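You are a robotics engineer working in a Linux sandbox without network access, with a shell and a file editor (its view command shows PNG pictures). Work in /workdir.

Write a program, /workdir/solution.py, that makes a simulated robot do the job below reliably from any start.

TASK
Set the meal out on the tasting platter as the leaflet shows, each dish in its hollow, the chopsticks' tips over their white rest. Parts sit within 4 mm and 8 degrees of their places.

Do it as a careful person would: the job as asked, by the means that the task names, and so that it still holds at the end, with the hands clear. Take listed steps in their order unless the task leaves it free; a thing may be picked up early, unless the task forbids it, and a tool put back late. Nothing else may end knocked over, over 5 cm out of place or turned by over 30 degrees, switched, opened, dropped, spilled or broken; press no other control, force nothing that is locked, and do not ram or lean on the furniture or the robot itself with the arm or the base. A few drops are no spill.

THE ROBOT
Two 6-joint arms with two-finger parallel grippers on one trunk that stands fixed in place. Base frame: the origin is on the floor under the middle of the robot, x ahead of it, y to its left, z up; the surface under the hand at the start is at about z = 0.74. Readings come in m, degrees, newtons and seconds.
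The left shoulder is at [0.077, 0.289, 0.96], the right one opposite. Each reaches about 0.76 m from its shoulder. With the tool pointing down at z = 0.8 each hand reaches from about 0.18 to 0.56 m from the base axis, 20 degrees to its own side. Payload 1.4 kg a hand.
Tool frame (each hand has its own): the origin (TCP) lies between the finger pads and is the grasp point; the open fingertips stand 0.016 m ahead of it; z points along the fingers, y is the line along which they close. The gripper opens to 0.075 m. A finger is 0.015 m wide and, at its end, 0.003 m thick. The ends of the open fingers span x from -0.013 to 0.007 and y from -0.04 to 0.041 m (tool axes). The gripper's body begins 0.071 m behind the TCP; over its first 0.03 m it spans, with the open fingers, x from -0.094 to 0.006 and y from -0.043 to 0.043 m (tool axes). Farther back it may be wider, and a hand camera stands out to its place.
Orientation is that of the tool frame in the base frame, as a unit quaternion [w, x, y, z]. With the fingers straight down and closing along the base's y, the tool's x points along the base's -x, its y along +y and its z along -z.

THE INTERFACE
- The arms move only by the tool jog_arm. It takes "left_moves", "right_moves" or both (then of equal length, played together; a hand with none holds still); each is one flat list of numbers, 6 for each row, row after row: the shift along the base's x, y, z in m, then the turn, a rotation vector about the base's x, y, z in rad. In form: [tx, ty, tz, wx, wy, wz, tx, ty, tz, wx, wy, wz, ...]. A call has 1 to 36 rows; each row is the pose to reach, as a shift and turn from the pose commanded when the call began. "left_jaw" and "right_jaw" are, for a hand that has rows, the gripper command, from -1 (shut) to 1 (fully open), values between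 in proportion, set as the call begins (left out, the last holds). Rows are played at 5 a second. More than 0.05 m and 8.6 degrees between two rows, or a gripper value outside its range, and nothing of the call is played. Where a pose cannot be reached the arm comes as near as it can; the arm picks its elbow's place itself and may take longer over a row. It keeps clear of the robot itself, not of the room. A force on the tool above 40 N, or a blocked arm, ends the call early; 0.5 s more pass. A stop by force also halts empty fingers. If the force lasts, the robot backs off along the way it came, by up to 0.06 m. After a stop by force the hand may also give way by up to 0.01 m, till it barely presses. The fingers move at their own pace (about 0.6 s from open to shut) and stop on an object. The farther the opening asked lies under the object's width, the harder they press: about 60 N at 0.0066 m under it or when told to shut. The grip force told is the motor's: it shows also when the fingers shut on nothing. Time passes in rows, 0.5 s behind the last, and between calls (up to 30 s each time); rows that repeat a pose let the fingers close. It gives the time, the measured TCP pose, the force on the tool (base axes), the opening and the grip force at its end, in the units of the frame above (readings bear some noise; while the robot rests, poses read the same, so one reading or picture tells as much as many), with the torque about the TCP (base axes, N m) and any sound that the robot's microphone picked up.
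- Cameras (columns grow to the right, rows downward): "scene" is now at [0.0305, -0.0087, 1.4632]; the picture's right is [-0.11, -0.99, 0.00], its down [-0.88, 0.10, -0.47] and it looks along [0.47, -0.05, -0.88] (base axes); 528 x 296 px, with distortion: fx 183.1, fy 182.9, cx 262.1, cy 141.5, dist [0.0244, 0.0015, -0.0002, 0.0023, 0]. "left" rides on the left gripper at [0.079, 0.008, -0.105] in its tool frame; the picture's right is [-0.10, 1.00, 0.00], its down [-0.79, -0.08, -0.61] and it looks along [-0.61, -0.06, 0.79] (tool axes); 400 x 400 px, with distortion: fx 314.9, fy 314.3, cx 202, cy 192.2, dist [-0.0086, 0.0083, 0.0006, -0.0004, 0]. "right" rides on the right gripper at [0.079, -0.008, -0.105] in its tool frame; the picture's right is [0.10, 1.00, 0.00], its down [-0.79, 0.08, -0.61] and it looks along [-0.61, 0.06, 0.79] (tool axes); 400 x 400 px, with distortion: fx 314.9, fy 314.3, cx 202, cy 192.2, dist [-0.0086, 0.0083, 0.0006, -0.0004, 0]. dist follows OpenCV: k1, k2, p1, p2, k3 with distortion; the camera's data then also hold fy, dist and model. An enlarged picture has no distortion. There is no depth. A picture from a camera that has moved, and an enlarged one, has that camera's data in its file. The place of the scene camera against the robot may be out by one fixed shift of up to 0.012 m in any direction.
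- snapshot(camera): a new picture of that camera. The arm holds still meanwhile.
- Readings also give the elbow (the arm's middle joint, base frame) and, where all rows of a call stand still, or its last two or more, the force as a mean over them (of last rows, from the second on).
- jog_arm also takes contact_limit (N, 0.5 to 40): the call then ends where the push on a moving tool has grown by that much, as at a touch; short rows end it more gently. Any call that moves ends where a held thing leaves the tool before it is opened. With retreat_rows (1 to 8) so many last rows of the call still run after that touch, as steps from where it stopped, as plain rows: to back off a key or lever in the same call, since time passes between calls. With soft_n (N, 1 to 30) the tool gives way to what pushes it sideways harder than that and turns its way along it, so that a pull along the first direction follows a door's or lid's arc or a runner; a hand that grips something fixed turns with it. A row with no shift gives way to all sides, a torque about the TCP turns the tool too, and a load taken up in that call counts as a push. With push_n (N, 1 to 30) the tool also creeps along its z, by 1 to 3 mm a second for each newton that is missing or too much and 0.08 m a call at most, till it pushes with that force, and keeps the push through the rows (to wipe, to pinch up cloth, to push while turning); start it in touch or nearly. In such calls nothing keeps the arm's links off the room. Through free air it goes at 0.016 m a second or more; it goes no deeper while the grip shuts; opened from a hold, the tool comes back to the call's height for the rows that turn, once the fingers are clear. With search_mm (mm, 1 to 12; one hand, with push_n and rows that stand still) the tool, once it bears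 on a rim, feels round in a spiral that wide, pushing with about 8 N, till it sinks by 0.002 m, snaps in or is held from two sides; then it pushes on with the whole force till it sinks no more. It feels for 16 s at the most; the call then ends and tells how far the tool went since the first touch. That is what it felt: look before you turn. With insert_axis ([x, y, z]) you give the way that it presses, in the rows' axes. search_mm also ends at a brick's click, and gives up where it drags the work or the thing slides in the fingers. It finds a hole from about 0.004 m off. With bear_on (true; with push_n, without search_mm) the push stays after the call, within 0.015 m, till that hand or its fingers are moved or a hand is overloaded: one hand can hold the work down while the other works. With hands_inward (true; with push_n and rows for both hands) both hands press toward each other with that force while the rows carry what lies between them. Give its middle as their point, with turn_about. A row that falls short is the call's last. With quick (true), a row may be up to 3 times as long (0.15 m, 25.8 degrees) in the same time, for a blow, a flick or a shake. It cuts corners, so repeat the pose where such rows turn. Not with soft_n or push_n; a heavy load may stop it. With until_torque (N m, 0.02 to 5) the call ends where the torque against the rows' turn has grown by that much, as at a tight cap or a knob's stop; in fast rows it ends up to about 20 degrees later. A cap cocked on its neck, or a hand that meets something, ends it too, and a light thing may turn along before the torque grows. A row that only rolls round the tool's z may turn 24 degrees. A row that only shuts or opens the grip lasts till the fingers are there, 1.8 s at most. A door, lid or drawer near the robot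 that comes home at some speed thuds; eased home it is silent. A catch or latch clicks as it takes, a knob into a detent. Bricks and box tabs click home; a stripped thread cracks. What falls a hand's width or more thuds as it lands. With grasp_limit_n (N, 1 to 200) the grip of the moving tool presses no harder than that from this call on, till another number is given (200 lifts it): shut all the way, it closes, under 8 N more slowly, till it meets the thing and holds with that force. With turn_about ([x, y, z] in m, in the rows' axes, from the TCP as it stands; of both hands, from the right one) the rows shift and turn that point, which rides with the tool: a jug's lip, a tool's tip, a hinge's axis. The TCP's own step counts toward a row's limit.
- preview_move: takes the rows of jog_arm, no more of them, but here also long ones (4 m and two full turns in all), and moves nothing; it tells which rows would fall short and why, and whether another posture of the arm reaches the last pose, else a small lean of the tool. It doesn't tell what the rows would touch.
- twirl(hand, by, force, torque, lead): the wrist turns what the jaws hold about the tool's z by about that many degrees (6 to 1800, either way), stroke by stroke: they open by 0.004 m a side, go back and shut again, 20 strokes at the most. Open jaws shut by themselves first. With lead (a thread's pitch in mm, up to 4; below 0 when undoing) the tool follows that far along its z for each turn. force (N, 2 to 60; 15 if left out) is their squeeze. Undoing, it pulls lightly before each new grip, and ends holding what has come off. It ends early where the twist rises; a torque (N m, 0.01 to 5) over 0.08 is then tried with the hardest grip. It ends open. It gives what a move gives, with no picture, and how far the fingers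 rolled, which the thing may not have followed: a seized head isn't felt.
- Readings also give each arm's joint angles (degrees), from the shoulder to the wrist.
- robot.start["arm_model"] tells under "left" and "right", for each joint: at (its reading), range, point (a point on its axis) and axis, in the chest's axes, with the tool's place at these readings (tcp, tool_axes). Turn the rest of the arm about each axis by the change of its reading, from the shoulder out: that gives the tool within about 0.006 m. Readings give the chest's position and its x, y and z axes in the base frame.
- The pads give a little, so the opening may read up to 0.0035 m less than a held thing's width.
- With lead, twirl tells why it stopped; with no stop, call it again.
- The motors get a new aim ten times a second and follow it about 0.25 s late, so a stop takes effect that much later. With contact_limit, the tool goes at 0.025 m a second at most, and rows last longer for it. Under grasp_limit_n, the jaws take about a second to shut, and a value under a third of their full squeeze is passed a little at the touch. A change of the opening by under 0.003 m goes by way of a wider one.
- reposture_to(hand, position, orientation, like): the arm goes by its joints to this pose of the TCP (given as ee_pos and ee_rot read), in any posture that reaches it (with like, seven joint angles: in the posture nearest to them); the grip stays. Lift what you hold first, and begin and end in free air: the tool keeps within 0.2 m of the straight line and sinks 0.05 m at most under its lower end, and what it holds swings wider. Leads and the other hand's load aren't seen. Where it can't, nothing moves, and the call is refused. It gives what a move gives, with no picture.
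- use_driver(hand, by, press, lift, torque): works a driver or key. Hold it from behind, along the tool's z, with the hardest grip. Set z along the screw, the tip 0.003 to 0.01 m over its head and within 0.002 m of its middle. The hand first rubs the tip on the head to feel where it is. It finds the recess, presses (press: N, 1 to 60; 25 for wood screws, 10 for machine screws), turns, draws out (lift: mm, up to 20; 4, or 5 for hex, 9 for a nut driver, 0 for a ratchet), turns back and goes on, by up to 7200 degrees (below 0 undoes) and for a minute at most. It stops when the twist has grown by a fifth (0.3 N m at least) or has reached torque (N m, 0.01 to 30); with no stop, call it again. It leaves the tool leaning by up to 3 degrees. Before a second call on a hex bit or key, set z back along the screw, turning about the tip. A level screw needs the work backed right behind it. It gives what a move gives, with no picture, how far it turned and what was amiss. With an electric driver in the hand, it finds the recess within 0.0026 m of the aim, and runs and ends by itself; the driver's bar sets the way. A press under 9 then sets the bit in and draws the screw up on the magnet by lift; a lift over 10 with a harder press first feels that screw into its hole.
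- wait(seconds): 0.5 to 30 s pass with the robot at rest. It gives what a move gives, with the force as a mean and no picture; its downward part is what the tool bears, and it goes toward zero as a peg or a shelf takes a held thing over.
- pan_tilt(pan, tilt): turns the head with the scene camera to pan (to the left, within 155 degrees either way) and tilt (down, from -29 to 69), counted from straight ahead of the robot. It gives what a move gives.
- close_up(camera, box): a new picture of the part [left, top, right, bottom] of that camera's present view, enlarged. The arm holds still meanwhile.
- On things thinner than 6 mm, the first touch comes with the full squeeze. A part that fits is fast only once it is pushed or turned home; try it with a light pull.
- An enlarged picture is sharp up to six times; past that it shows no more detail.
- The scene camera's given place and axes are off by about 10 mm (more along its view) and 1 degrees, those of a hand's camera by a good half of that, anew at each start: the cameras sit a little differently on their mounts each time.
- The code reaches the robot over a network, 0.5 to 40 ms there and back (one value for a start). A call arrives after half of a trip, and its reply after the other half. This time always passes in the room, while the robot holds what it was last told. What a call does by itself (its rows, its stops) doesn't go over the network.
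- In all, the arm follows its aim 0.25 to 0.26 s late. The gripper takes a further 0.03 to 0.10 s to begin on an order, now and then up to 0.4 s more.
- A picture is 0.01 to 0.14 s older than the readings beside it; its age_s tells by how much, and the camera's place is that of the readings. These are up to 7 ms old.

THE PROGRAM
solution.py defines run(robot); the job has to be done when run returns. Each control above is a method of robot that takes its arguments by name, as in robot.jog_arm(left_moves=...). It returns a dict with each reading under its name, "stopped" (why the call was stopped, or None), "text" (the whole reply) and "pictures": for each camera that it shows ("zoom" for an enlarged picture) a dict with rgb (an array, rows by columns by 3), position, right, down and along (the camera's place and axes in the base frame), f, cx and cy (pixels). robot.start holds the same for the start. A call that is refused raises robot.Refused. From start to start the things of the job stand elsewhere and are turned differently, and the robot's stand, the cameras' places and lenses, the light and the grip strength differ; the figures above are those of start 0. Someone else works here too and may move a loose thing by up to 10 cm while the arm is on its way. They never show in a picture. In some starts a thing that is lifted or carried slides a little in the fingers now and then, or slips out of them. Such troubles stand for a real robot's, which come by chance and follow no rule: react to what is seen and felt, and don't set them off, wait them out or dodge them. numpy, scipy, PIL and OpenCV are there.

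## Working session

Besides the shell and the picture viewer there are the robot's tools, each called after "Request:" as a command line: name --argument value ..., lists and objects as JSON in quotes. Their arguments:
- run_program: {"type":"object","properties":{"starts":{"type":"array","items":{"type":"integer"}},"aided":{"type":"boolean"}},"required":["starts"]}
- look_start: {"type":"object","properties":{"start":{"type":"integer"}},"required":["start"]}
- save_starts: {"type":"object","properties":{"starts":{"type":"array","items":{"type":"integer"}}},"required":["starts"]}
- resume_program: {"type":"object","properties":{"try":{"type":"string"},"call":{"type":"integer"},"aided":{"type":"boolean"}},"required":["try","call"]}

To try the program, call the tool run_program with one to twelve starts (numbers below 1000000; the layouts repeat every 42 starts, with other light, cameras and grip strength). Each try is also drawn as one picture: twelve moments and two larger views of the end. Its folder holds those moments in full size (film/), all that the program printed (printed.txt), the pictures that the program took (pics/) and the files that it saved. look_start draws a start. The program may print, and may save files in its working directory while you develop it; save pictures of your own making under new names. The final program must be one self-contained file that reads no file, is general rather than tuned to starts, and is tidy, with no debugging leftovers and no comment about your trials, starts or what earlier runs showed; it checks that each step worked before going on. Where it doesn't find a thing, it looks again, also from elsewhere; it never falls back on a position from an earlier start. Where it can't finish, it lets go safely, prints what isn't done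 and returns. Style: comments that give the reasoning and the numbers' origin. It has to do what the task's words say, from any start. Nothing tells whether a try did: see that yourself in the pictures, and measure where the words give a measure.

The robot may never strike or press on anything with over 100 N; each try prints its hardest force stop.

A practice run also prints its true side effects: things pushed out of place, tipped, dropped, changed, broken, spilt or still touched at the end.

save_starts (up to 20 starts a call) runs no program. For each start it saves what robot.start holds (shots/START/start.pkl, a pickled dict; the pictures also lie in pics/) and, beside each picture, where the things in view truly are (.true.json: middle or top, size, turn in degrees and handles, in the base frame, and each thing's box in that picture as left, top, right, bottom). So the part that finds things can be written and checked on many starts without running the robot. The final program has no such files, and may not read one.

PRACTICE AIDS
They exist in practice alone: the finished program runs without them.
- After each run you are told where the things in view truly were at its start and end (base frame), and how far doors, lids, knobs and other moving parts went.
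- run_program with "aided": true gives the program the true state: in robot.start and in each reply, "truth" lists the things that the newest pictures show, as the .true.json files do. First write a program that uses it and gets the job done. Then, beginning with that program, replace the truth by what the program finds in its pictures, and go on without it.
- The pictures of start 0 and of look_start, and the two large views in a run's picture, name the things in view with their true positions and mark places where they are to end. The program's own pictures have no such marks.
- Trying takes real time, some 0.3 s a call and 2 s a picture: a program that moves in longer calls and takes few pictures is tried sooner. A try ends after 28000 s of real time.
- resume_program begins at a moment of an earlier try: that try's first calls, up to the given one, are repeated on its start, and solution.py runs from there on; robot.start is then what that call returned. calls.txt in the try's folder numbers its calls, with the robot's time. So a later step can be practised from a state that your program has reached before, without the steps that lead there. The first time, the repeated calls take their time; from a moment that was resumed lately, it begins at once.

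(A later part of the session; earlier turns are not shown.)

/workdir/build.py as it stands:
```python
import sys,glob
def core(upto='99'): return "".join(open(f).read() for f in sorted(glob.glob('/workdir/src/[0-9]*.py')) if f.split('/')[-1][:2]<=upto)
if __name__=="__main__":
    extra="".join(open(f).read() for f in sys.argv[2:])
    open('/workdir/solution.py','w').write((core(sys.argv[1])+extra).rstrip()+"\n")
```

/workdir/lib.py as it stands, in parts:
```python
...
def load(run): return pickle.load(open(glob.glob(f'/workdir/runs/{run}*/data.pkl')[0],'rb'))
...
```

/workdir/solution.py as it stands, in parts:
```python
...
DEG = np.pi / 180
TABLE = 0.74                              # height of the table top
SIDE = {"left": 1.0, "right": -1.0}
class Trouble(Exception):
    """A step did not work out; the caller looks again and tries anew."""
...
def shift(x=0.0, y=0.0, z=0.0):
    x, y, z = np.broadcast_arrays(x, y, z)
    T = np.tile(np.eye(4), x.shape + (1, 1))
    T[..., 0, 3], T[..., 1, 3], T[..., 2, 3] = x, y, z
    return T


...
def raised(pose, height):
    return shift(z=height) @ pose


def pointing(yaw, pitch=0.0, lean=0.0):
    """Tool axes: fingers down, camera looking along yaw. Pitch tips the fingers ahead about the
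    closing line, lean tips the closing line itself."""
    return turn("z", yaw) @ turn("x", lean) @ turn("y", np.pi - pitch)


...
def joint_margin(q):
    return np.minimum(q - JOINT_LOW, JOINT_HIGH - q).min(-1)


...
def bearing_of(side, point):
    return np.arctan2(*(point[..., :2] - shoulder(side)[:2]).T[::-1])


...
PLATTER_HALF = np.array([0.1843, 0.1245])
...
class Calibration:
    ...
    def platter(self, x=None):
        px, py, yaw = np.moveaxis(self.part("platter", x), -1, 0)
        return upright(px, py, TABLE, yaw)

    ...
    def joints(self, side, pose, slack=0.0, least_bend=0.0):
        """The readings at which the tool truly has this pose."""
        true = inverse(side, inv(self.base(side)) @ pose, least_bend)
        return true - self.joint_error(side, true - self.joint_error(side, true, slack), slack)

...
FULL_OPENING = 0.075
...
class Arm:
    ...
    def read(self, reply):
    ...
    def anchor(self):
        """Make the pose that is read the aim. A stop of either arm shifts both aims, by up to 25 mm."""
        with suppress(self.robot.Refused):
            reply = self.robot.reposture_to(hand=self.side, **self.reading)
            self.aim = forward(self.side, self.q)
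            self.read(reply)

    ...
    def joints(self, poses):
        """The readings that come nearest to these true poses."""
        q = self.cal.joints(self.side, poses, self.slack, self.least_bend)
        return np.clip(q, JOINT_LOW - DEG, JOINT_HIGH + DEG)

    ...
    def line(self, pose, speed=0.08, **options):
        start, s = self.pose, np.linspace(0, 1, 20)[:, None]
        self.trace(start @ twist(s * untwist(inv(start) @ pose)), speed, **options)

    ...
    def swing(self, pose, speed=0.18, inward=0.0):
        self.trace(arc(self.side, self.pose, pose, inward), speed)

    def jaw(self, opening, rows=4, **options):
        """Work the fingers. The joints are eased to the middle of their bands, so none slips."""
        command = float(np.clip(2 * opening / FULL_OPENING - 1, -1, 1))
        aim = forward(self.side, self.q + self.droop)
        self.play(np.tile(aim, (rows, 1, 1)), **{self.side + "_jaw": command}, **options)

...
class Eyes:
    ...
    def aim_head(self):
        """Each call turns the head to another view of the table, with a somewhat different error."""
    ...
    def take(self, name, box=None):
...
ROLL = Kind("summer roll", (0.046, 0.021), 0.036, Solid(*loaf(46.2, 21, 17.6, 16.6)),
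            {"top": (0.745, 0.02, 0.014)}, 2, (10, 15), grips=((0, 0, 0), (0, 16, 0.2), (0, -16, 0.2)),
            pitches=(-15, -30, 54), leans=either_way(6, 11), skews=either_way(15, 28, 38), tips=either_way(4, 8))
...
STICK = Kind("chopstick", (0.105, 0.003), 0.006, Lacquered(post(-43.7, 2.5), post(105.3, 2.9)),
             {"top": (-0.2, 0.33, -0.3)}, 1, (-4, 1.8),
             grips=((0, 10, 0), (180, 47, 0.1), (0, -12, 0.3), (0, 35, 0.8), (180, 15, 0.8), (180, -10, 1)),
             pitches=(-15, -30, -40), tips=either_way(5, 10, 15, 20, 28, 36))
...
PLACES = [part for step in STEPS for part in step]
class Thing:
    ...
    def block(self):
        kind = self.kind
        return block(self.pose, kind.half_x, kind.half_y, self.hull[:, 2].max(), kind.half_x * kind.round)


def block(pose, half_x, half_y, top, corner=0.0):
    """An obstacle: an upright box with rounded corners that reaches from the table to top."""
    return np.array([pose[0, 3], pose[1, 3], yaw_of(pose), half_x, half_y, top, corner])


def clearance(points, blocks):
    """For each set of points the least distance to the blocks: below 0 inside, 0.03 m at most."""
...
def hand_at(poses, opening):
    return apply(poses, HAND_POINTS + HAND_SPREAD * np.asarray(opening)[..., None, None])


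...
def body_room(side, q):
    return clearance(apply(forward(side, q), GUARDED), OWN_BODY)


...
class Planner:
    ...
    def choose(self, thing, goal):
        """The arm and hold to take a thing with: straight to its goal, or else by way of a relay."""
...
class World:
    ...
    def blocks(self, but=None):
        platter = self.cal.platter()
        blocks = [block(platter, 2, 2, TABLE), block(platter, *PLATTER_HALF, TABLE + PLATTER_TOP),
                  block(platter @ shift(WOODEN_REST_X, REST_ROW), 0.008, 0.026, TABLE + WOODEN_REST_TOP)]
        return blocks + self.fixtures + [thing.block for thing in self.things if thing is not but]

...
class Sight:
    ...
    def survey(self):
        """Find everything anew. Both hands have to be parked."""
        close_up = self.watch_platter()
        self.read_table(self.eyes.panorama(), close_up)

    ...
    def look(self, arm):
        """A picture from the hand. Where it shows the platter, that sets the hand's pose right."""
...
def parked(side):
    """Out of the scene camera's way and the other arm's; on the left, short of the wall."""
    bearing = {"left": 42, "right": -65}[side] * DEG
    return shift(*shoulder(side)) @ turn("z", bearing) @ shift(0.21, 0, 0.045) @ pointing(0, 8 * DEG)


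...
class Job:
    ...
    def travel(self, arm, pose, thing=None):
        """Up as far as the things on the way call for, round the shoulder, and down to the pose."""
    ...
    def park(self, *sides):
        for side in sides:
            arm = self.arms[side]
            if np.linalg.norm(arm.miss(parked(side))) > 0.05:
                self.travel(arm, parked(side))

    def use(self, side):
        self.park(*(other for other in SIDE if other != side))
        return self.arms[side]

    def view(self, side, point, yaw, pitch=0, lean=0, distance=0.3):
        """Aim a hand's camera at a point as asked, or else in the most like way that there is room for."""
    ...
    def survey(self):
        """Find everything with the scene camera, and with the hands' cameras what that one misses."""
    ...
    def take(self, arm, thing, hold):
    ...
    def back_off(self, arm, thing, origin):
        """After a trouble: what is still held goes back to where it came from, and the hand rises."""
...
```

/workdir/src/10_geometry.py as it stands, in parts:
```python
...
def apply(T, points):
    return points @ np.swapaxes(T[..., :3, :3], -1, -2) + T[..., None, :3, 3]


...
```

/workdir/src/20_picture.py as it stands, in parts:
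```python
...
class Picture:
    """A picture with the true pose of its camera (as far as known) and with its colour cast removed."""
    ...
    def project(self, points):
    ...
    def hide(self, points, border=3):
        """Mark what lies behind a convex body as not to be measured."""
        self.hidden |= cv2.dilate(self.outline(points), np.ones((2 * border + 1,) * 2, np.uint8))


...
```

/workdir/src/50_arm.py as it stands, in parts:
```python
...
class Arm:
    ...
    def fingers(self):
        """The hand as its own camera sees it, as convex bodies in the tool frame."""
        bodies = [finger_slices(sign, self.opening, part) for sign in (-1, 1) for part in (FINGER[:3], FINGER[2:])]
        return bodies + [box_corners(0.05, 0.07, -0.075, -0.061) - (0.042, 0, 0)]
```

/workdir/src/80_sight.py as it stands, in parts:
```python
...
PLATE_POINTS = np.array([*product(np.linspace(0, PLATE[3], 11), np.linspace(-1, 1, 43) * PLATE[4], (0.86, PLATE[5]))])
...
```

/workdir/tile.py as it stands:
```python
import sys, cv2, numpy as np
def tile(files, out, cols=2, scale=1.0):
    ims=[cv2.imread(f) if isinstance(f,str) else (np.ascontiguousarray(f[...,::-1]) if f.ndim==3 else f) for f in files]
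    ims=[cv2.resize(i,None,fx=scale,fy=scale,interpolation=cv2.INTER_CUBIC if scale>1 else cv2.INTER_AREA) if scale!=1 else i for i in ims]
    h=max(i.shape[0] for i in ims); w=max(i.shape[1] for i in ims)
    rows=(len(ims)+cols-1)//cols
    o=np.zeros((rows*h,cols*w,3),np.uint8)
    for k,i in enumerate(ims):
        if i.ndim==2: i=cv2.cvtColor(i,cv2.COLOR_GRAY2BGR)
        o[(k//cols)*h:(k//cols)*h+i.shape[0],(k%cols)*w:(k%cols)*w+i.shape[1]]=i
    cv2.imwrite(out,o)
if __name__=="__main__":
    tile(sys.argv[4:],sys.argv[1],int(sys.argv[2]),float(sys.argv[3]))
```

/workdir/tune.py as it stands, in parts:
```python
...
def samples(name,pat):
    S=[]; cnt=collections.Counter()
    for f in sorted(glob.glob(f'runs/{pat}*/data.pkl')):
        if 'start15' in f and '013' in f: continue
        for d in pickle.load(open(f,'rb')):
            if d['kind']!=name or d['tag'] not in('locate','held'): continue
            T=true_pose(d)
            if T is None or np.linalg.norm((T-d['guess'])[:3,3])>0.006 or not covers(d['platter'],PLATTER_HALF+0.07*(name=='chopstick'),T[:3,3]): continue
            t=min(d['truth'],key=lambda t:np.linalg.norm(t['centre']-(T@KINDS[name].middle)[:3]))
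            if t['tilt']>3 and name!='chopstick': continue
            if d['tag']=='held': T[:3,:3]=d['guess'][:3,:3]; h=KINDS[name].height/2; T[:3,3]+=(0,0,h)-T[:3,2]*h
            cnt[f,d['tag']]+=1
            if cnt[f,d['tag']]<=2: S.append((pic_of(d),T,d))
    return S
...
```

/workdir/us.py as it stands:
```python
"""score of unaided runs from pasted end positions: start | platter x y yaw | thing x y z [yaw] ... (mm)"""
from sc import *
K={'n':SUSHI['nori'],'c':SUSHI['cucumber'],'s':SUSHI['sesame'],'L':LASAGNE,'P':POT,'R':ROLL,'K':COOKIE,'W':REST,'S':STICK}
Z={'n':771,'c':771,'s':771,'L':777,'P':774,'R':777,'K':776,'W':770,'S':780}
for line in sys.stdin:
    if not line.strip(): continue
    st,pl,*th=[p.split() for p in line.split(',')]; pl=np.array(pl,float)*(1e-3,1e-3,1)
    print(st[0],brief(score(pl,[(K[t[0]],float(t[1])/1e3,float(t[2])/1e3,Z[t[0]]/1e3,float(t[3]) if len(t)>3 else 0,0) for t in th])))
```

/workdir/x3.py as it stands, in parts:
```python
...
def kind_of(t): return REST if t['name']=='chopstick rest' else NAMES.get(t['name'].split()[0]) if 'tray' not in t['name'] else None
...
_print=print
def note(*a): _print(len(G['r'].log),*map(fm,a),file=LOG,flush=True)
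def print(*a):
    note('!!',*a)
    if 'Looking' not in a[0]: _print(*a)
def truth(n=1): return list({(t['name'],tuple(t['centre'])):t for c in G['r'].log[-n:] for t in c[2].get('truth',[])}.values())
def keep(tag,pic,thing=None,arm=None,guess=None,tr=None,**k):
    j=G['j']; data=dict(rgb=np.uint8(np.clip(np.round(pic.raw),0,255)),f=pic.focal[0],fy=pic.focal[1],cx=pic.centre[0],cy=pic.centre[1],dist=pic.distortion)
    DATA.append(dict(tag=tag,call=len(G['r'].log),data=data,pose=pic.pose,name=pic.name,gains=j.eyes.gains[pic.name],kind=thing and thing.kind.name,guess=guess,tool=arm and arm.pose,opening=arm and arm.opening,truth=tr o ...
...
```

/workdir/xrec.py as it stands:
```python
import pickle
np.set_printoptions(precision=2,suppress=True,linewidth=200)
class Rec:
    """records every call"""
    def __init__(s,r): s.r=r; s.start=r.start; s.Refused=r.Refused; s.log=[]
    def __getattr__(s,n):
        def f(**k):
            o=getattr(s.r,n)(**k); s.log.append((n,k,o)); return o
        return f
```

```bash
cd /workdir && python3 us.py <<'EOF'
145,440 101 -92,n 420 236,c 413 -34,s 419 128,s 417 74,n 417 21,c 422 182,L 511 223 -3,P 506 147,R 505 62 -92,K 502 -35,W 354 143 87,S 366 103 -92,S 341 105 -91
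147,434 115 -96,n 403 37,c 421 199,s 408 91,s 414 146,n 425 251,c 396 -16,L 513 232 -97,P 503 155,R 496 72 84,K 485 -24,W 353 164 84,S 361 123 -96,S 336 125 -96
148,480 0 -95,n 452 -79,c 466 83,s 457 -25,s 459 30,n 470 137,c 448 -133,L 556 118 83,P 549 42,R 543 -42 85,K 533 -138,W 397 49 -95,S 406 7 -96,S 382 9 -95
153,483 -74 -92,n 458 -155,c 465 8,s 462 -46,s 460 -99,n 465 61,c 455 -209,L 554 48 -93,P 551 -28,R 547 -112 -92,K 543 -209,W 399 -30 87,S 409 -73 -92,S 385 -70 -93
154,530 -96 -84,n 517 -179,c 522 -233,s 511 -125,s 507 -72,n 493 36,c 501 -18,L 584 35 -84,P 592 -40,R 601 -124 -83,K 611 -221,W 440 -66 96,S 457 -103 -83,S 432 -106 -83
155,509 19 -86,n 477 153,c 483 98,s 485 46,s 489 -9,n 491 -64,c 497 -117,L 566 148 93,P 571 71,R 577 -13 -86,K 583 -111,W 420 53 94,S 411 12 -87,S 435 13 -87
EOF
for s in 145 147; do grep -n reposture runs/043_start$s/calls.txt | awk '{printf "%s@%s ", $1,$2}' | sed 's/[0-9]*://g'; echo; ls runs/043_start$s/pics/*.png | sed 's/.*\///; s/.png//' | grep -v zoom | sed 's/_left/L/; s/_right/R/; s/_scene/s/' | tr '\n' ' ' | cut -c1-520; echo; done
```

```text
145 OK   nori  2.4 chops 1.9 cucum 1.9 turn 1 tilt 0
147 OK   sesam 2.4 nori  2.0 cucum 2.0 turn 1 tilt 0
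148 OK   white 2.3 sesam 2.2 cucum 1.7 turn 2 tilt 0
153 OK   cucum 1.9 chops 1.9 nori  1.6 turn 1 tilt 0
154 OK   sauce 2.2 summe 1.8 lasag 1.6 turn 1 tilt 0
155 OK   cooki 2.1 nori  2.1 nori  2.0 turn 1 tilt 0
5@9.4 6@10.1 320@467.8 321@468.5 364@519.1 365@519.8 
000L 000R 000s 005s 008s 010s 019L 021L 024L 026L 029L 031L 034L 038s 047R 049R 052R 054R 057R 059R 062R 066s 077L 079L 087L 092L 095L 104s 114R 117R 124R 128R 136s 146R 148R 153R 157R 165s 175R 177R 182R 187R 190R 198s 207L 209L 215L 218L 226s 235L 237L 244L 248L 256s 265L 267L 273L 278L 286s 295L 297L 303L 308L 315s 324R 326R 331R 334R 341s 350L 352L 358s 367L 369L 374L 378L 386s 395L 397L 403s 412L 414L 419L 423L 432s 441L 443L 449L 453L 461s 470L 472L 477L 481L 489s 498L 500L 505L 509L 517s 526L 528L 533L 535L 

5@9.3 6@10.0 97@141.5 98@142.2 114@160.6 115@161.3 
000L 000R 000s 005s 008s 010s 019L 021L 024L 026L 029L 031L 034L 038s 047R 049R 052R 054R 057R 059R 062R 066s 076R 079R 085R 090R 099s 109R 111R 118s 128R 130R 137s 147R 149R 154R 159R 169s 178L 180L 186L 191L 194L 202s 211R 213R 219R 223R 231s 240L 243L 248L 253L 261s 270L 272L 277L 281L 288s 297L 299L 304L 309L 316s 325L 327L 332L 338L 346s 355L 357L 362L 367L 374s 383L 385L 390L 394L 402s 411L 413L 418L 422L 430s 439L 441L 448L 453L 460s 469L 472L 477L 481L 489s 498L 500L 505L 507L 515s 524L 527L 532L 536L 544s 
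```

```bash
cd /workdir && P=runs/043_start; python3 tile.py my/t1.png 5 0.6 ${P}145/pics/{350,352,395,397,414}_left.png ${P}147/pics/{109,111,128,130,149}_right.png
```

```text
(no output)
```

View /workdir/my/t1.png

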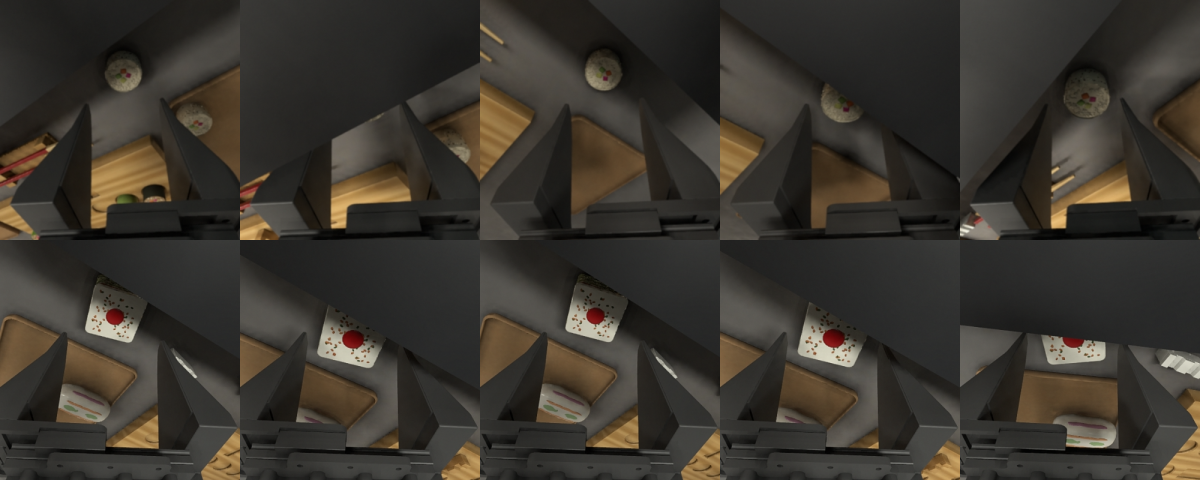

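```bash
cd /workdir && cat t12.py | head -30; cat > xcol.py <<'EOF'
# practice only: drop things in many ways and record how they look
RNG=np.random.default_rng()
def drop(job,thing,others,tilted=0.75):
    """take a thing and let it fall somewhere; True if done"""
    goal=[job.cal.platter()@p for k,p in PLACES if k is thing.kind][0]
    cost,side,hold=job.planner.choose(thing,goal)
    if not np.isfinite(cost): return False
    arm=job.use(side); thing.touched=True; origin=thing.pose
    try:
        job.take(arm,thing,hold)
        P=job.cal.platter()
        for _ in range(3000):
            mode=RNG.integers(4); u=RNG.uniform(-1,1,2)
            if mode<2: u[RNG.integers(2)]=RNG.choice([-1,1])
            T,h=(P,PLATTER_HALF) if mode in(0,2) else job.sight.trays[side=='right']
            p=(T@(*(u*h*(1.5 if mode==3 else 1)+RNG.normal(0,0.006,2)),0,1))[:3]
            if p[0]<0.3 or p[0]>P[0,3]+0.1 or min(np.linalg.norm(p[:2]-o[:2]) for o in others)<0.06: continue
            pitch,lean=(RNG.uniform(-45,70),0) if thing.kind is not ROLL and RNG.random()<0.5 else (0,RNG.choice([-1,1])*RNG.uniform(45,75))
            if RNG.random()>tilted: pitch,lean=10,0
            pose=shift(p[0],p[1],TABLE+RNG.uniform(0.06,0.08))@pointing(bearing_of(side,p)+RNG.uniform(-100,100)*DEG,pitch*DEG,lean*DEG)
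            q=job.cal.joints(side,np.array([pose,raised(pose,0.04)]))
            if joint_margin(q).min()>5*DEG and body_room(side,q).min()>0.015 and clearance(hand_at(pose,FULL_OPENING),job.world.blocks(thing))>0.012: break
        else: raise Trouble('no drop pose')
        job.travel(arm,pose,thing); note('!! INJECT',thing.kind.name,p*100,float(pitch),float(lean)); job.hold=None
        arm.jaw(FULL_OPENING); arm.line(raised(arm.pose,0.03),0.3)
        if lean: job.travel(arm,shift(*arm.pose[:3,3])@pointing(bearing_of(side,p),20*DEG))
        return True
    except Trouble as t:
        note('!! drop failed',str(t)); job.back_off(arm,thing,origin); return False
def collect(job):
    for side,arm in job.arms.items(): arm.swing(parked(side))
    job.eyes.aim_head(); job.survey(); T=truth(8)
    todo=[(t.kind,t.middle) for t in job.world.things if t.kind is not STICK]; RNG.shuffle(todo)
    for kind,at in todo:
      try:
        c=[t for t in job.world.things if t.kind is kind and np.linalg.norm(t.middle-at)<0.01]
        if not c: continue
        before=[np.array(t['centre']) for t in T if kind_of(t)]
        job.world.fixtures+= [block(shift(*t['centre']),0.03,0.03,t['foot_top_z'][1],0.03) for t in T if kind_of(t) and t['tilt']>5]
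        if not drop(job,c[0],before+[t.middle for t in job.world.things]): continue
        job.park(*SIDE); job.sight.survey(); T=truth(8)
        new=[t for t in T if kind_of(t) is kind and min(np.linalg.norm(t['centre']-b) for b in before)>0.005]
        if not new: note('!! lost'); continue
        t=new[0]; note('!! LANDED',str(t['centre']),t['tilt']); _print(kind.name[:4],t['tilt'],end='; ')
        point=np.array(t['centre'])+RNG.normal(0,0.004,3); side='left' if point[1]>0 else 'right'
        DATA.append(dict(tag='fall',kind=kind.name,true=t,call=len(G['r'].log)))
        job.use(side).jaw(FULL_OPENING,rows=2)
        for v in ((-95,0),(-30,-20),(0,0),(95,0)):
            if job.view(side,point,*v,0,0.24):
                keep('exam',job.sight.look(job.arms[side]),None,job.arms[side],view=v)
      except Trouble as t:
        note('!! trouble',str(t)); job.park(*SIDE)
        for arm in job.arms.values(): arm.anchor()
Job.run=collect
EOF
python3 build.py 90 xrec.py x3.py xcol.py && python3 -c "import ast;ast.parse(open('solution.py').read())"
```

```text
from lib import *
C=pickle.load(open(glob.glob(f'runs/{sys.argv[1]}*/calls.pkl')[0],'rb'))
for i in eval(sys.argv[2]):
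    n,k,o=C[i-1]
    if n!='jog_arm': print(i,n); continue
    s='right' if 'right_moves' in k else 'left'
    rows=np.array(k[s+'_moves']).reshape(-1,6)
    print(i,s[0],len(rows),'last',rows[-1,:3]*1e3,rows[-1,3:]/DEG,'pos',np.array(o[s+'_ee_pos'])*1e3,'q',np.array(o[s+'_joint angles']),'F',np.array(o[s+'_force']),'T',np.array(o[s+'_torque']), 'STOP' if o['stopped'] else '')
```

Request:
run_program --starts '[0,2,5,7,10,12]' --aided true

```text
start 0: the program ran to its end; ended at 621 s after 396 calls; force stops 0; side effects: none; picture: runs/044_start0/film.png
truly, at the start (base frame, m): tasting platter middle [0.504, -0.111, 0.76], turned -92.0 degrees; nori sushi piece middle [0.606, 0.345, 0.752], turned -150.0 degrees; cucumber sushi piece middle [0.338, 0.206, 0.752], turned -47.0 degrees; sesame sushi piece middle [0.487, 0.157, 0.756], turned 106.0 degrees; nori sushi piece middle [0.524, 0.349, 0.752], turned -137.0 degrees; cucumber sushi piece middle [0.342, 0.309, 0.752], turned 32.0 degrees; lasagne square middle [0.505, -0.495, 0.762], turned -120.0 degrees; peanut sauce pot middle [0.665, -0.467, 0.756], turned 123.0 degrees; mint summer roll middle [0.493, -0.408, 0.762], turned 9.0 degrees; small cookie sandwich middle [0.389, -0.479, 0.761], turned 122.0 degrees; chopstick rest middle [0.289, -0.26, 0.751], turned 171.0 degrees; red chopstick middle [0.298, -0.024, 0.761], turned -83.0 degrees; red chopstick middle [0.322, -0.02, 0.761], turned -83.0 degrees; chopstick holder middle [0.312, -0.037, 0.751], turned -83.0 degrees; takeaway tray middle [0.453, -0.46, 0.745], turned -81.0 degrees; sushi tray middle [0.5, 0.21, 0.745], turned -90.0 degrees
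truly, at the end (base frame, m): tasting platter middle [0.504, -0.111, 0.76], turned -92.0 degrees; nori sushi piece middle [0.417, 0.131, 0.763], turned 110.0 degrees; cucumber sushi piece middle [0.544, 0.258, 0.756], turned -55.0 degrees; sesame sushi piece middle [0.427, -0.08, 0.776], turned -174.0 degrees; sesame sushi piece middle [0.427, 0.227, 0.756], turned -150.0 degrees; nori sushi piece middle [0.355, 0.002, 0.759], turned 21.0 degrees; cucumber sushi piece middle [0.431, 0.054, 0.776], turned 6.0 degrees; lasagne square middle [0.409, -0.444, 0.762], turned -57.0 degrees; peanut sauce pot middle [0.549, -0.323, 0.764], turned -114.0 degrees; mint summer roll middle [0.411, -0.549, 0.767], turned -46.0 degrees; small cookie sandwich middle [0.379, -0.236, 0.781], turned 95.0 degrees; chopstick rest middle [0.289, -0.26, 0.751], turned 171.0 degrees; red chopstick middle [0.298, -0.024, 0.761], turned -83.0 degrees; red chopstick middle [0.322, -0.02, 0.761], turned -83.0 degrees; takeaway tray middle [0.453, -0.46, 0.745], turned -81.0 degrees
sesa 0; summ 10; sauc 75; cucu 0; sesa 0; nori 0; cucu 0; cook 0; nori 90; lasa 0;

start 2: the program ran to its end; ended at 644 s after 397 calls; force stops 0; side effects: none; picture: runs/044_start2/film.png
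truly, at the start (base frame, m): tasting platter middle [0.555, -0.003, 0.76], turned -90.0 degrees; nori sushi piece middle [0.578, 0.252, 0.752], turned 102.0 degrees; cucumber sushi piece middle [0.351, 0.428, 0.752], turned -158.0 degrees; sesame sushi piece middle [0.482, 0.239, 0.756], turned -83.0 degrees; sesame sushi piece middle [0.417, 0.243, 0.756], turned -93.0 degrees; nori sushi piece middle [0.703, 0.325, 0.752], turned -53.0 degrees; cucumber sushi piece middle [0.375, 0.344, 0.756], turned 96.0 degrees; lasagne square middle [0.478, -0.357, 0.762], turned -89.0 degrees; peanut sauce pot middle [0.568, -0.467, 0.756], turned 26.0 degrees; mint summer roll middle [0.507, -0.248, 0.762], turned 159.0 degrees; small cookie sandwich middle [0.387, -0.373, 0.757], turned 25.0 degrees; chopstick rest middle [0.346, -0.179, 0.751], turned 115.0 degrees; red chopstick middle [0.316, 0.055, 0.761], turned -85.0 degrees; red chopstick middle [0.339, 0.057, 0.761], turned -85.0 degrees; sushi tray middle [0.417, 0.288, 0.745], turned -95.0 degrees; takeaway tray middle [0.535, -0.312, 0.745], turned -92.0 degrees
truly, at the end (base frame, m): tasting platter middle [0.555, -0.003, 0.76], turned -90.0 degrees; nori sushi piece middle [0.578, 0.252, 0.752], turned 102.0 degrees; cucumber sushi piece middle [0.547, 0.33, 0.759], turned -112.0 degrees; sesame sushi piece middle [0.315, 0.282, 0.761], turned -39.0 degrees; sesame sushi piece middle [0.584, -0.126, 0.783], turned -103.0 degrees; nori sushi piece middle [0.372, -0.018, 0.752], turned -120.0 degrees; cucumber sushi piece middle [0.296, 0.35, 0.76], turned 110.0 degrees; lasagne square middle [0.551, -0.338, 0.762], turned 25.0 degrees; peanut sauce pot middle [0.352, -0.321, 0.756], turned 63.0 degrees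; mint summer roll middle [0.483, -0.417, 0.766], turned 119.0 degrees; small cookie sandwich middle [0.454, -0.232, 0.765], turned -5.0 degrees; chopstick rest middle [0.512, -0.157, 0.775], turned 26.0 degrees; red chopstick middle [0.313, 0.055, 0.761], turned -88.0 degrees; red chopstick middle [0.337, 0.056, 0.761], turned -88.0 degrees; takeaway tray middle [0.535, -0.312, 0.745], turned -92.0 degrees; sushi tray middle [0.417, 0.288, 0.745], turned -95.0 degrees
sesa 16; nori 180; sauc 0; whit 0; cucu 29; lasa 0; cucu 28; sesa 91; summ 15; cook 10;

start 5: the program ran to its end; ended at 705 s after 429 calls; force stops 0; side effects: none; picture: runs/044_start5/film.png
truly, at the start (base frame, m): tasting platter middle [0.501, 0.004, 0.76], turned -91.0 degrees; cucumber sushi piece middle [0.44, 0.43, 0.752], turned 73.0 degrees; sesame sushi piece middle [0.599, 0.234, 0.752], turned 20.0 degrees; sesame sushi piece middle [0.367, 0.41, 0.752], turned 177.0 degrees; cucumber sushi piece middle [0.294, 0.226, 0.752], turned 81.0 degrees; lasagne square middle [0.271, -0.4, 0.758], turned 60.0 degrees; peanut sauce pot middle [0.531, -0.349, 0.76], turned -166.0 degrees; mint summer roll middle [0.685, -0.265, 0.758], turned -125.0 degrees; small cookie sandwich middle [0.262, -0.23, 0.757], turned -16.0 degrees; chopstick rest middle [0.257, -0.09, 0.751], turned 160.0 degrees; red chopstick middle [0.277, 0.062, 0.761], turned -69.0 degrees; red chopstick middle [0.299, 0.07, 0.761], turned -69.0 degrees; chopstick holder middle [0.294, 0.052, 0.751], turned -69.0 degrees; sushi tray middle [0.45, 0.31, 0.745], turned -90.0 degrees; takeaway tray middle [0.45, -0.325, 0.745], turned -90.0 degrees
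truly, at the end (base frame, m): tasting platter middle [0.501, 0.004, 0.76], turned -91.0 degrees; nori sushi piece middle [0.353, 0.358, 0.76], turned 151.0 degrees; cucumber sushi piece middle [0.454, 0.005, 0.776], turned 56.0 degrees; sesame sushi piece middle [0.44, 0.251, 0.763], turned 126.0 degrees; sesame sushi piece middle [0.377, -0.174, 0.776], turned 48.0 degrees; nori sushi piece middle [0.46, 0.362, 0.756], turned -51.0 degrees; cucumber sushi piece middle [0.528, 0.251, 0.76], turned 96.0 degrees; lasagne square middle [0.573, -0.168, 0.782], turned -171.0 degrees; peanut sauce pot middle [0.31, -0.42, 0.756], turned -143.0 degrees; mint summer roll middle [0.5, -0.22, 0.767], turned 144.0 degrees; small cookie sandwich middle [0.531, 0.336, 0.761], turned 8.0 degrees; chopstick rest middle [0.432, -0.278, 0.755], turned 176.0 degrees; red chopstick middle [0.277, 0.062, 0.761], turned -69.0 degrees; red chopstick middle [0.299, 0.07, 0.761], turned -69.0 degrees; sushi tray middle [0.45, 0.31, 0.745], turned -90.0 degrees; chopstick holder middle [0.294, 0.052, 0.751], turned -69.0 degrees
cucu 0; nori 0; sesa 90; lasa 0; cucu 12; whit 0; cook 0; sesa 0; summ 20; sauc 0; nori 14;

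start 7: the program ran to its end; ended at 655 s after 427 calls; force stops 0; side effects: none; picture: runs/044_start7/film.png
truly, at the start (base frame, m): tasting platter middle [0.512, -0.106, 0.76], turned -90.0 degrees; nori sushi piece middle [0.459, 0.174, 0.756], turned 130.0 degrees; cucumber sushi piece middle [0.427, 0.343, 0.752], turned 68.0 degrees; sesame sushi piece middle [0.498, 0.372, 0.752], turned 37.0 degrees; sesame sushi piece middle [0.328, 0.152, 0.752], turned -111.0 degrees; nori sushi piece middle [0.339, 0.303, 0.752], turned 131.0 degrees; cucumber sushi piece middle [0.744, 0.231, 0.752], turned -87.0 degrees; lasagne square middle [0.354, -0.474, 0.762], turned -97.0 degrees; mint summer roll middle [0.487, -0.406, 0.762], turned -10.0 degrees; small cookie sandwich middle [0.387, -0.399, 0.761], turned -8.0 degrees; chopstick rest middle [0.331, -0.244, 0.751], turned -113.0 degrees; red chopstick middle [0.299, -0.071, 0.761], turned -85.0 degrees; red chopstick middle [0.322, -0.069, 0.761], turned -85.0 degrees; chopstick holder middle [0.312, -0.085, 0.751], turned -85.0 degrees; sushi tray middle [0.5, 0.21, 0.745], turned -90.0 degrees; takeaway tray middle [0.433, -0.442, 0.745], turned -100.0 degrees
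truly, at the end (base frame, m): tasting platter middle [0.512, -0.106, 0.76], turned -90.0 degrees; nori sushi piece middle [0.493, -0.134, 0.774], turned 127.0 degrees; cucumber sushi piece middle [0.632, 0.254, 0.758], turned 60.0 degrees; sesame sushi piece middle [0.505, 0.198, 0.756], turned 73.0 degrees; sesame sushi piece middle [0.584, -0.507, 0.752], turned -139.0 degrees; nori sushi piece middle [0.547, 0.309, 0.758], turned 85.0 degrees; cucumber sushi piece middle [0.368, -0.028, 0.759], turned -84.0 degrees; lasagne square middle [0.501, -0.51, 0.762], turned 169.0 degrees; peanut sauce pot middle [0.419, -0.25, 0.78], turned -147.0 degrees; mint summer roll middle [0.598, -0.434, 0.758], turned -46.0 degrees; small cookie sandwich middle [0.504, -0.331, 0.769], turned 0.0 degrees; chopstick rest middle [0.44, -0.336, 0.756], turned -99.0 degrees; red chopstick middle [0.297, -0.071, 0.761], turned -84.0 degrees; red chopstick middle [0.321, -0.069, 0.761], turned -84.0 degrees; sushi tray middle [0.5, 0.21, 0.745], turned -90.0 degrees; chopstick holder middle [0.31, -0.085, 0.751], turned -84.0 degrees
cook 90; summ 0; nori 9; nori 19; whit 83; sauc 0; sesa 0; lasa 0; cucu 90; sesa 0; cucu 21;

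start 10: the program ran to its end; ended at 610 s after 402 calls; force stops 0; side effects: none; picture: runs/044_start10/film.png
truly, at the start (base frame, m): tasting platter middle [0.447, -0.06, 0.76], turned -88.0 degrees; nori sushi piece middle [0.491, 0.263, 0.756], turned -96.0 degrees; cucumber sushi piece middle [0.556, 0.244, 0.752], turned -64.0 degrees; sesame sushi piece middle [0.226, 0.265, 0.752], turned 173.0 degrees; sesame sushi piece middle [0.394, 0.298, 0.756], turned -107.0 degrees; nori sushi piece middle [0.523, 0.378, 0.752], turned 146.0 degrees; cucumber sushi piece middle [0.418, 0.402, 0.752], turned -117.0 degrees; lasagne square middle [0.429, -0.407, 0.762], turned -2.0 degrees; peanut sauce pot middle [0.429, -0.315, 0.76], turned 159.0 degrees; mint summer roll middle [0.505, -0.549, 0.758], turned -125.0 degrees; small cookie sandwich middle [0.577, -0.369, 0.757], turned -125.0 degrees; chopstick rest middle [0.272, -0.052, 0.751], turned 122.0 degrees; red chopstick middle [0.223, 0.097, 0.761], turned -98.0 degrees; red chopstick middle [0.247, 0.094, 0.761], turned -98.0 degrees; sushi tray middle [0.4, 0.26, 0.745], turned -90.0 degrees; chopstick holder middle [0.233, 0.081, 0.751], turned -98.0 degrees
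truly, at the end (base frame, m): tasting platter middle [0.447, -0.06, 0.76], turned -88.0 degrees; nori sushi piece middle [0.452, 0.279, 0.756], turned -151.0 degrees; cucumber sushi piece middle [0.334, 0.36, 0.758], turned -2.0 degrees; sesame sushi piece middle [0.468, 0.373, 0.759], turned 0.0 degrees; sesame sushi piece middle [0.422, 0.166, 0.758], turned -8.0 degrees; nori sushi piece middle [0.307, 0.204, 0.76], turned -151.0 degrees; cucumber sushi piece middle [0.334, 0.023, 0.776], turned 130.0 degrees; lasagne square middle [0.482, -0.211, 0.782], turned 92.0 degrees; peanut sauce pot middle [0.329, -0.323, 0.76], turned 135.0 degrees; mint summer roll middle [0.409, -0.414, 0.762], turned -129.0 degrees; small cookie sandwich middle [0.305, -0.242, 0.769], turned -19.0 degrees; red chopstick middle [0.223, 0.097, 0.761], turned -98.0 degrees; red chopstick middle [0.247, 0.094, 0.761], turned -98.0 degrees; takeaway tray middle [0.4, -0.375, 0.745], turned -90.0 degrees; sushi tray middle [0.4, 0.262, 0.745], turned -90.0 degrees; chopstick holder middle [0.233, 0.081, 0.751], turned -98.0 degrees
cucu 0; lasa 0; sauc 0; sesa 157; sesa 90; whit 0; cucu 20; summ 0; nori 168; cook 36;

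start 12: the program ran to its end; ended at 677 s after 419 calls; force stops 0; side effects: none; picture: runs/044_start12/film.png
truly, at the start (base frame, m): tasting platter middle [0.489, 0.117, 0.76], turned -90.0 degrees; nori sushi piece middle [0.426, 0.449, 0.756], turned 135.0 degrees; sesame sushi piece middle [0.484, 0.354, 0.756], turned -150.0 degrees; sesame sushi piece middle [0.609, 0.376, 0.752], turned -160.0 degrees; nori sushi piece middle [0.456, 0.558, 0.752], turned -88.0 degrees; cucumber sushi piece middle [0.297, 0.377, 0.752], turned 25.0 degrees; lasagne square middle [0.442, -0.235, 0.762], turned -91.0 degrees; peanut sauce pot middle [0.465, -0.141, 0.76], turned -146.0 degrees; mint summer roll middle [0.577, -0.157, 0.762], turned -91.0 degrees; small cookie sandwich middle [0.279, -0.18, 0.757], turned -69.0 degrees; chopstick rest middle [0.239, 0.017, 0.751], turned 7.0 degrees; red chopstick middle [0.31, 0.075, 0.761], turned -91.0 degrees; red chopstick middle [0.334, 0.074, 0.761], turned -91.0 degrees; chopstick holder middle [0.322, 0.059, 0.751], turned -91.0 degrees; takeaway tray middle [0.5, -0.192, 0.745], turned -94.0 degrees; sushi tray middle [0.45, 0.41, 0.745], turned -90.0 degrees
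truly, at the end (base frame, m): tasting platter middle [0.489, 0.117, 0.76], turned -90.0 degrees; nori sushi piece middle [0.557, 0.418, 0.762], turned 70.0 degrees; cucumber sushi piece middle [0.267, 0.227, 0.752], turned -177.0 degrees; sesame sushi piece middle [0.346, 0.318, 0.759], turned 31.0 degrees; sesame sushi piece middle [0.326, 0.459, 0.76], turned -69.0 degrees; nori sushi piece middle [0.408, 0.394, 0.756], turned -177.0 degrees; cucumber sushi piece middle [0.503, 0.301, 0.776], turned 4.0 degrees; lasagne square middle [0.473, -0.293, 0.767], turned -158.0 degrees; peanut sauce pot middle [0.481, 0.167, 0.78], turned -132.0 degrees; mint summer roll middle [0.398, -0.309, 0.761], turned -171.0 degrees; small cookie sandwich middle [0.379, 0.206, 0.781], turned -23.0 degrees; chopstick rest middle [0.512, 0.508, 0.748], turned -85.0 degrees; red chopstick middle [0.31, 0.075, 0.761], turned -91.0 degrees; red chopstick middle [0.334, 0.074, 0.761], turned -91.0 degrees; chopstick holder middle [0.322, 0.059, 0.751], turned -91.0 degrees; sushi tray middle [0.45, 0.41, 0.745], turned -90.0 degrees
summ 58; nori 0; cucu 180; sesa 31; nori 23; sauc 0; whit 90; cucu 0; sesa 27; lasa 17; cook 0;
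```

```bash
cd /workdir && cat lib.py; cat > fl.py <<'EOF'
from lib import *
KINDS={k.name:k for k,_ in PLACES}
def pic_of(d):
    p=Picture(d['data'],d['pose'],d['gains']); p.name=d['name']
    p.hide(PLATE_POINTS)
    if d['tool'] is not None:
        a=Arm.__new__(Arm); a.opening=d['opening']
        for b in a.fingers(): p.hide(apply(d['tool'],b))
    return p
def falls(pat='044'):
    out=[]
    for f in sorted(glob.glob(f'runs/{pat}*/data.pkl')):
        for d in pickle.load(open(f,'rb')):
            if d['tag']=='fall': d['views']=[]; d['run']=f.split('/')[1]; out.append(d)
            if d['tag']=='exam': out[-1]['views'].append(d)
    return out
if __name__=='__main__':
    F=falls(); pickle.dump(F,open('my/falls.pkl','wb'))
    from tile import tile
    ims=[]
    for i,f in enumerate(F):
        if f['true']['tilt']>25:
            for v in f['views'][:1]+f['views'][-1:]:
                p=pic_of(v); c=p.project(np.array(f['true']['centre']))
                im=cv2.getRectSubPix(v['data']['rgb'],(130,130),tuple(map(float,c))); cv2.putText(im,f"{i} {f['true']['tilt']}",(2,12),0,0.4,(255,255,0)); ims.append(im)
    print(len(F),[len(f['views']) for f in F]); tile(ims,'my/t1.png',10,1)
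EOF
python3 fl.py
```

```text
import sys,pickle,glob,numpy as np,cv2
from build import core
exec(core('89'))
from tile import tile
from dbg import *
np.set_printoptions(precision=2,suppress=True,linewidth=200)
def load(run): return pickle.load(open(glob.glob(f'/workdir/runs/{run}*/data.pkl')[0],'rb'))
def pic_of(d):
    p=Picture(d['data'],d['pose'],d['gains']); p.name=d['name']
    if d.get('tool') is not None:
        class A: opening=d['opening']
        for b in Arm.fingers(A): p.hide(apply(d['tool'],b))
    return p
KINDS={k.name:k for k in [*SUSHI.values(),LASAGNE,POT,COOKIE,ROLL,REST,STICK]}
NAMES={'nori':SUSHI['nori'],'cucumber':SUSHI['cucumber'],'sesame':SUSHI['sesame'],'lasagne':LASAGNE,'peanut':POT,'mint':ROLL,'small':COOKIE,'red':STICK}
def kind_of(t): return REST if t['name']=='chopstick rest' else NAMES.get(t['name'].split()[0]) if 'tray' not in t['name'] else None
def true_pose(d):
    k=KINDS[d['kind']]; g=d['guess']; c=[t for t in d['truth'] if kind_of(t) is k]
    if not c: return None
    mid=(g@[0,0,k.height/2,1])[:3]; t=min(c,key=lambda t:np.linalg.norm(t['centre']-mid))
    yaw=yaw_of(g)+(0 if k.round else wrap(t['yaw']*DEG-yaw_of(g),2*np.pi/len(k.turns)))
    return upright(*t['centre'][:2],t['centre'][2]-k.height/2+(0.0005 if round(k.height*1e3)%2 else 0),yaw)
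def crop(p,pose,k,size=400,margin=1.25,lines=(),gain=1.5):
    px=p.project(apply(pose,k.hull)); c=(px.min(0)+px.max(0))/2; r=np.ptp(px,axis=0).max()/2*margin
    s=size/(2*r); M=np.array([[s,0,size/2-s*c[0]],[0,s,size/2-s*c[1]]])
    im=cv2.warpAffine(p.raw,M,(size,size),flags=cv2.INTER_CUBIC); im=np.uint8(np.clip(im*gain,0,255))
    for pts,col in lines:
        for q in (pts if pts.shape[-1]==2 else p.project(pts))@M[:,:2].T+M[:,2]:
            if np.abs(q).max()<5000: cv2.circle(im,tuple(int(v) for v in np.round(q)),1,col,-1)
    return im
63 [4, 4, 4, 4, 4, 4, 4, 4, 4, 4, 4, 4, 4, 4, 4, 4, 4, 4, 4, 4, 4, 4, 3, 4, 4, 4, 4, 4, 4, 4, 4, 4, 4, 4, 4, 4, 4, 4, 4, 4, 4, 4, 4, 4, 4, 4, 4, 4, 4, 4, 4, 4, 4, 4, 4, 4, 4, 4, 4, 4, 4, 4, 4]
```

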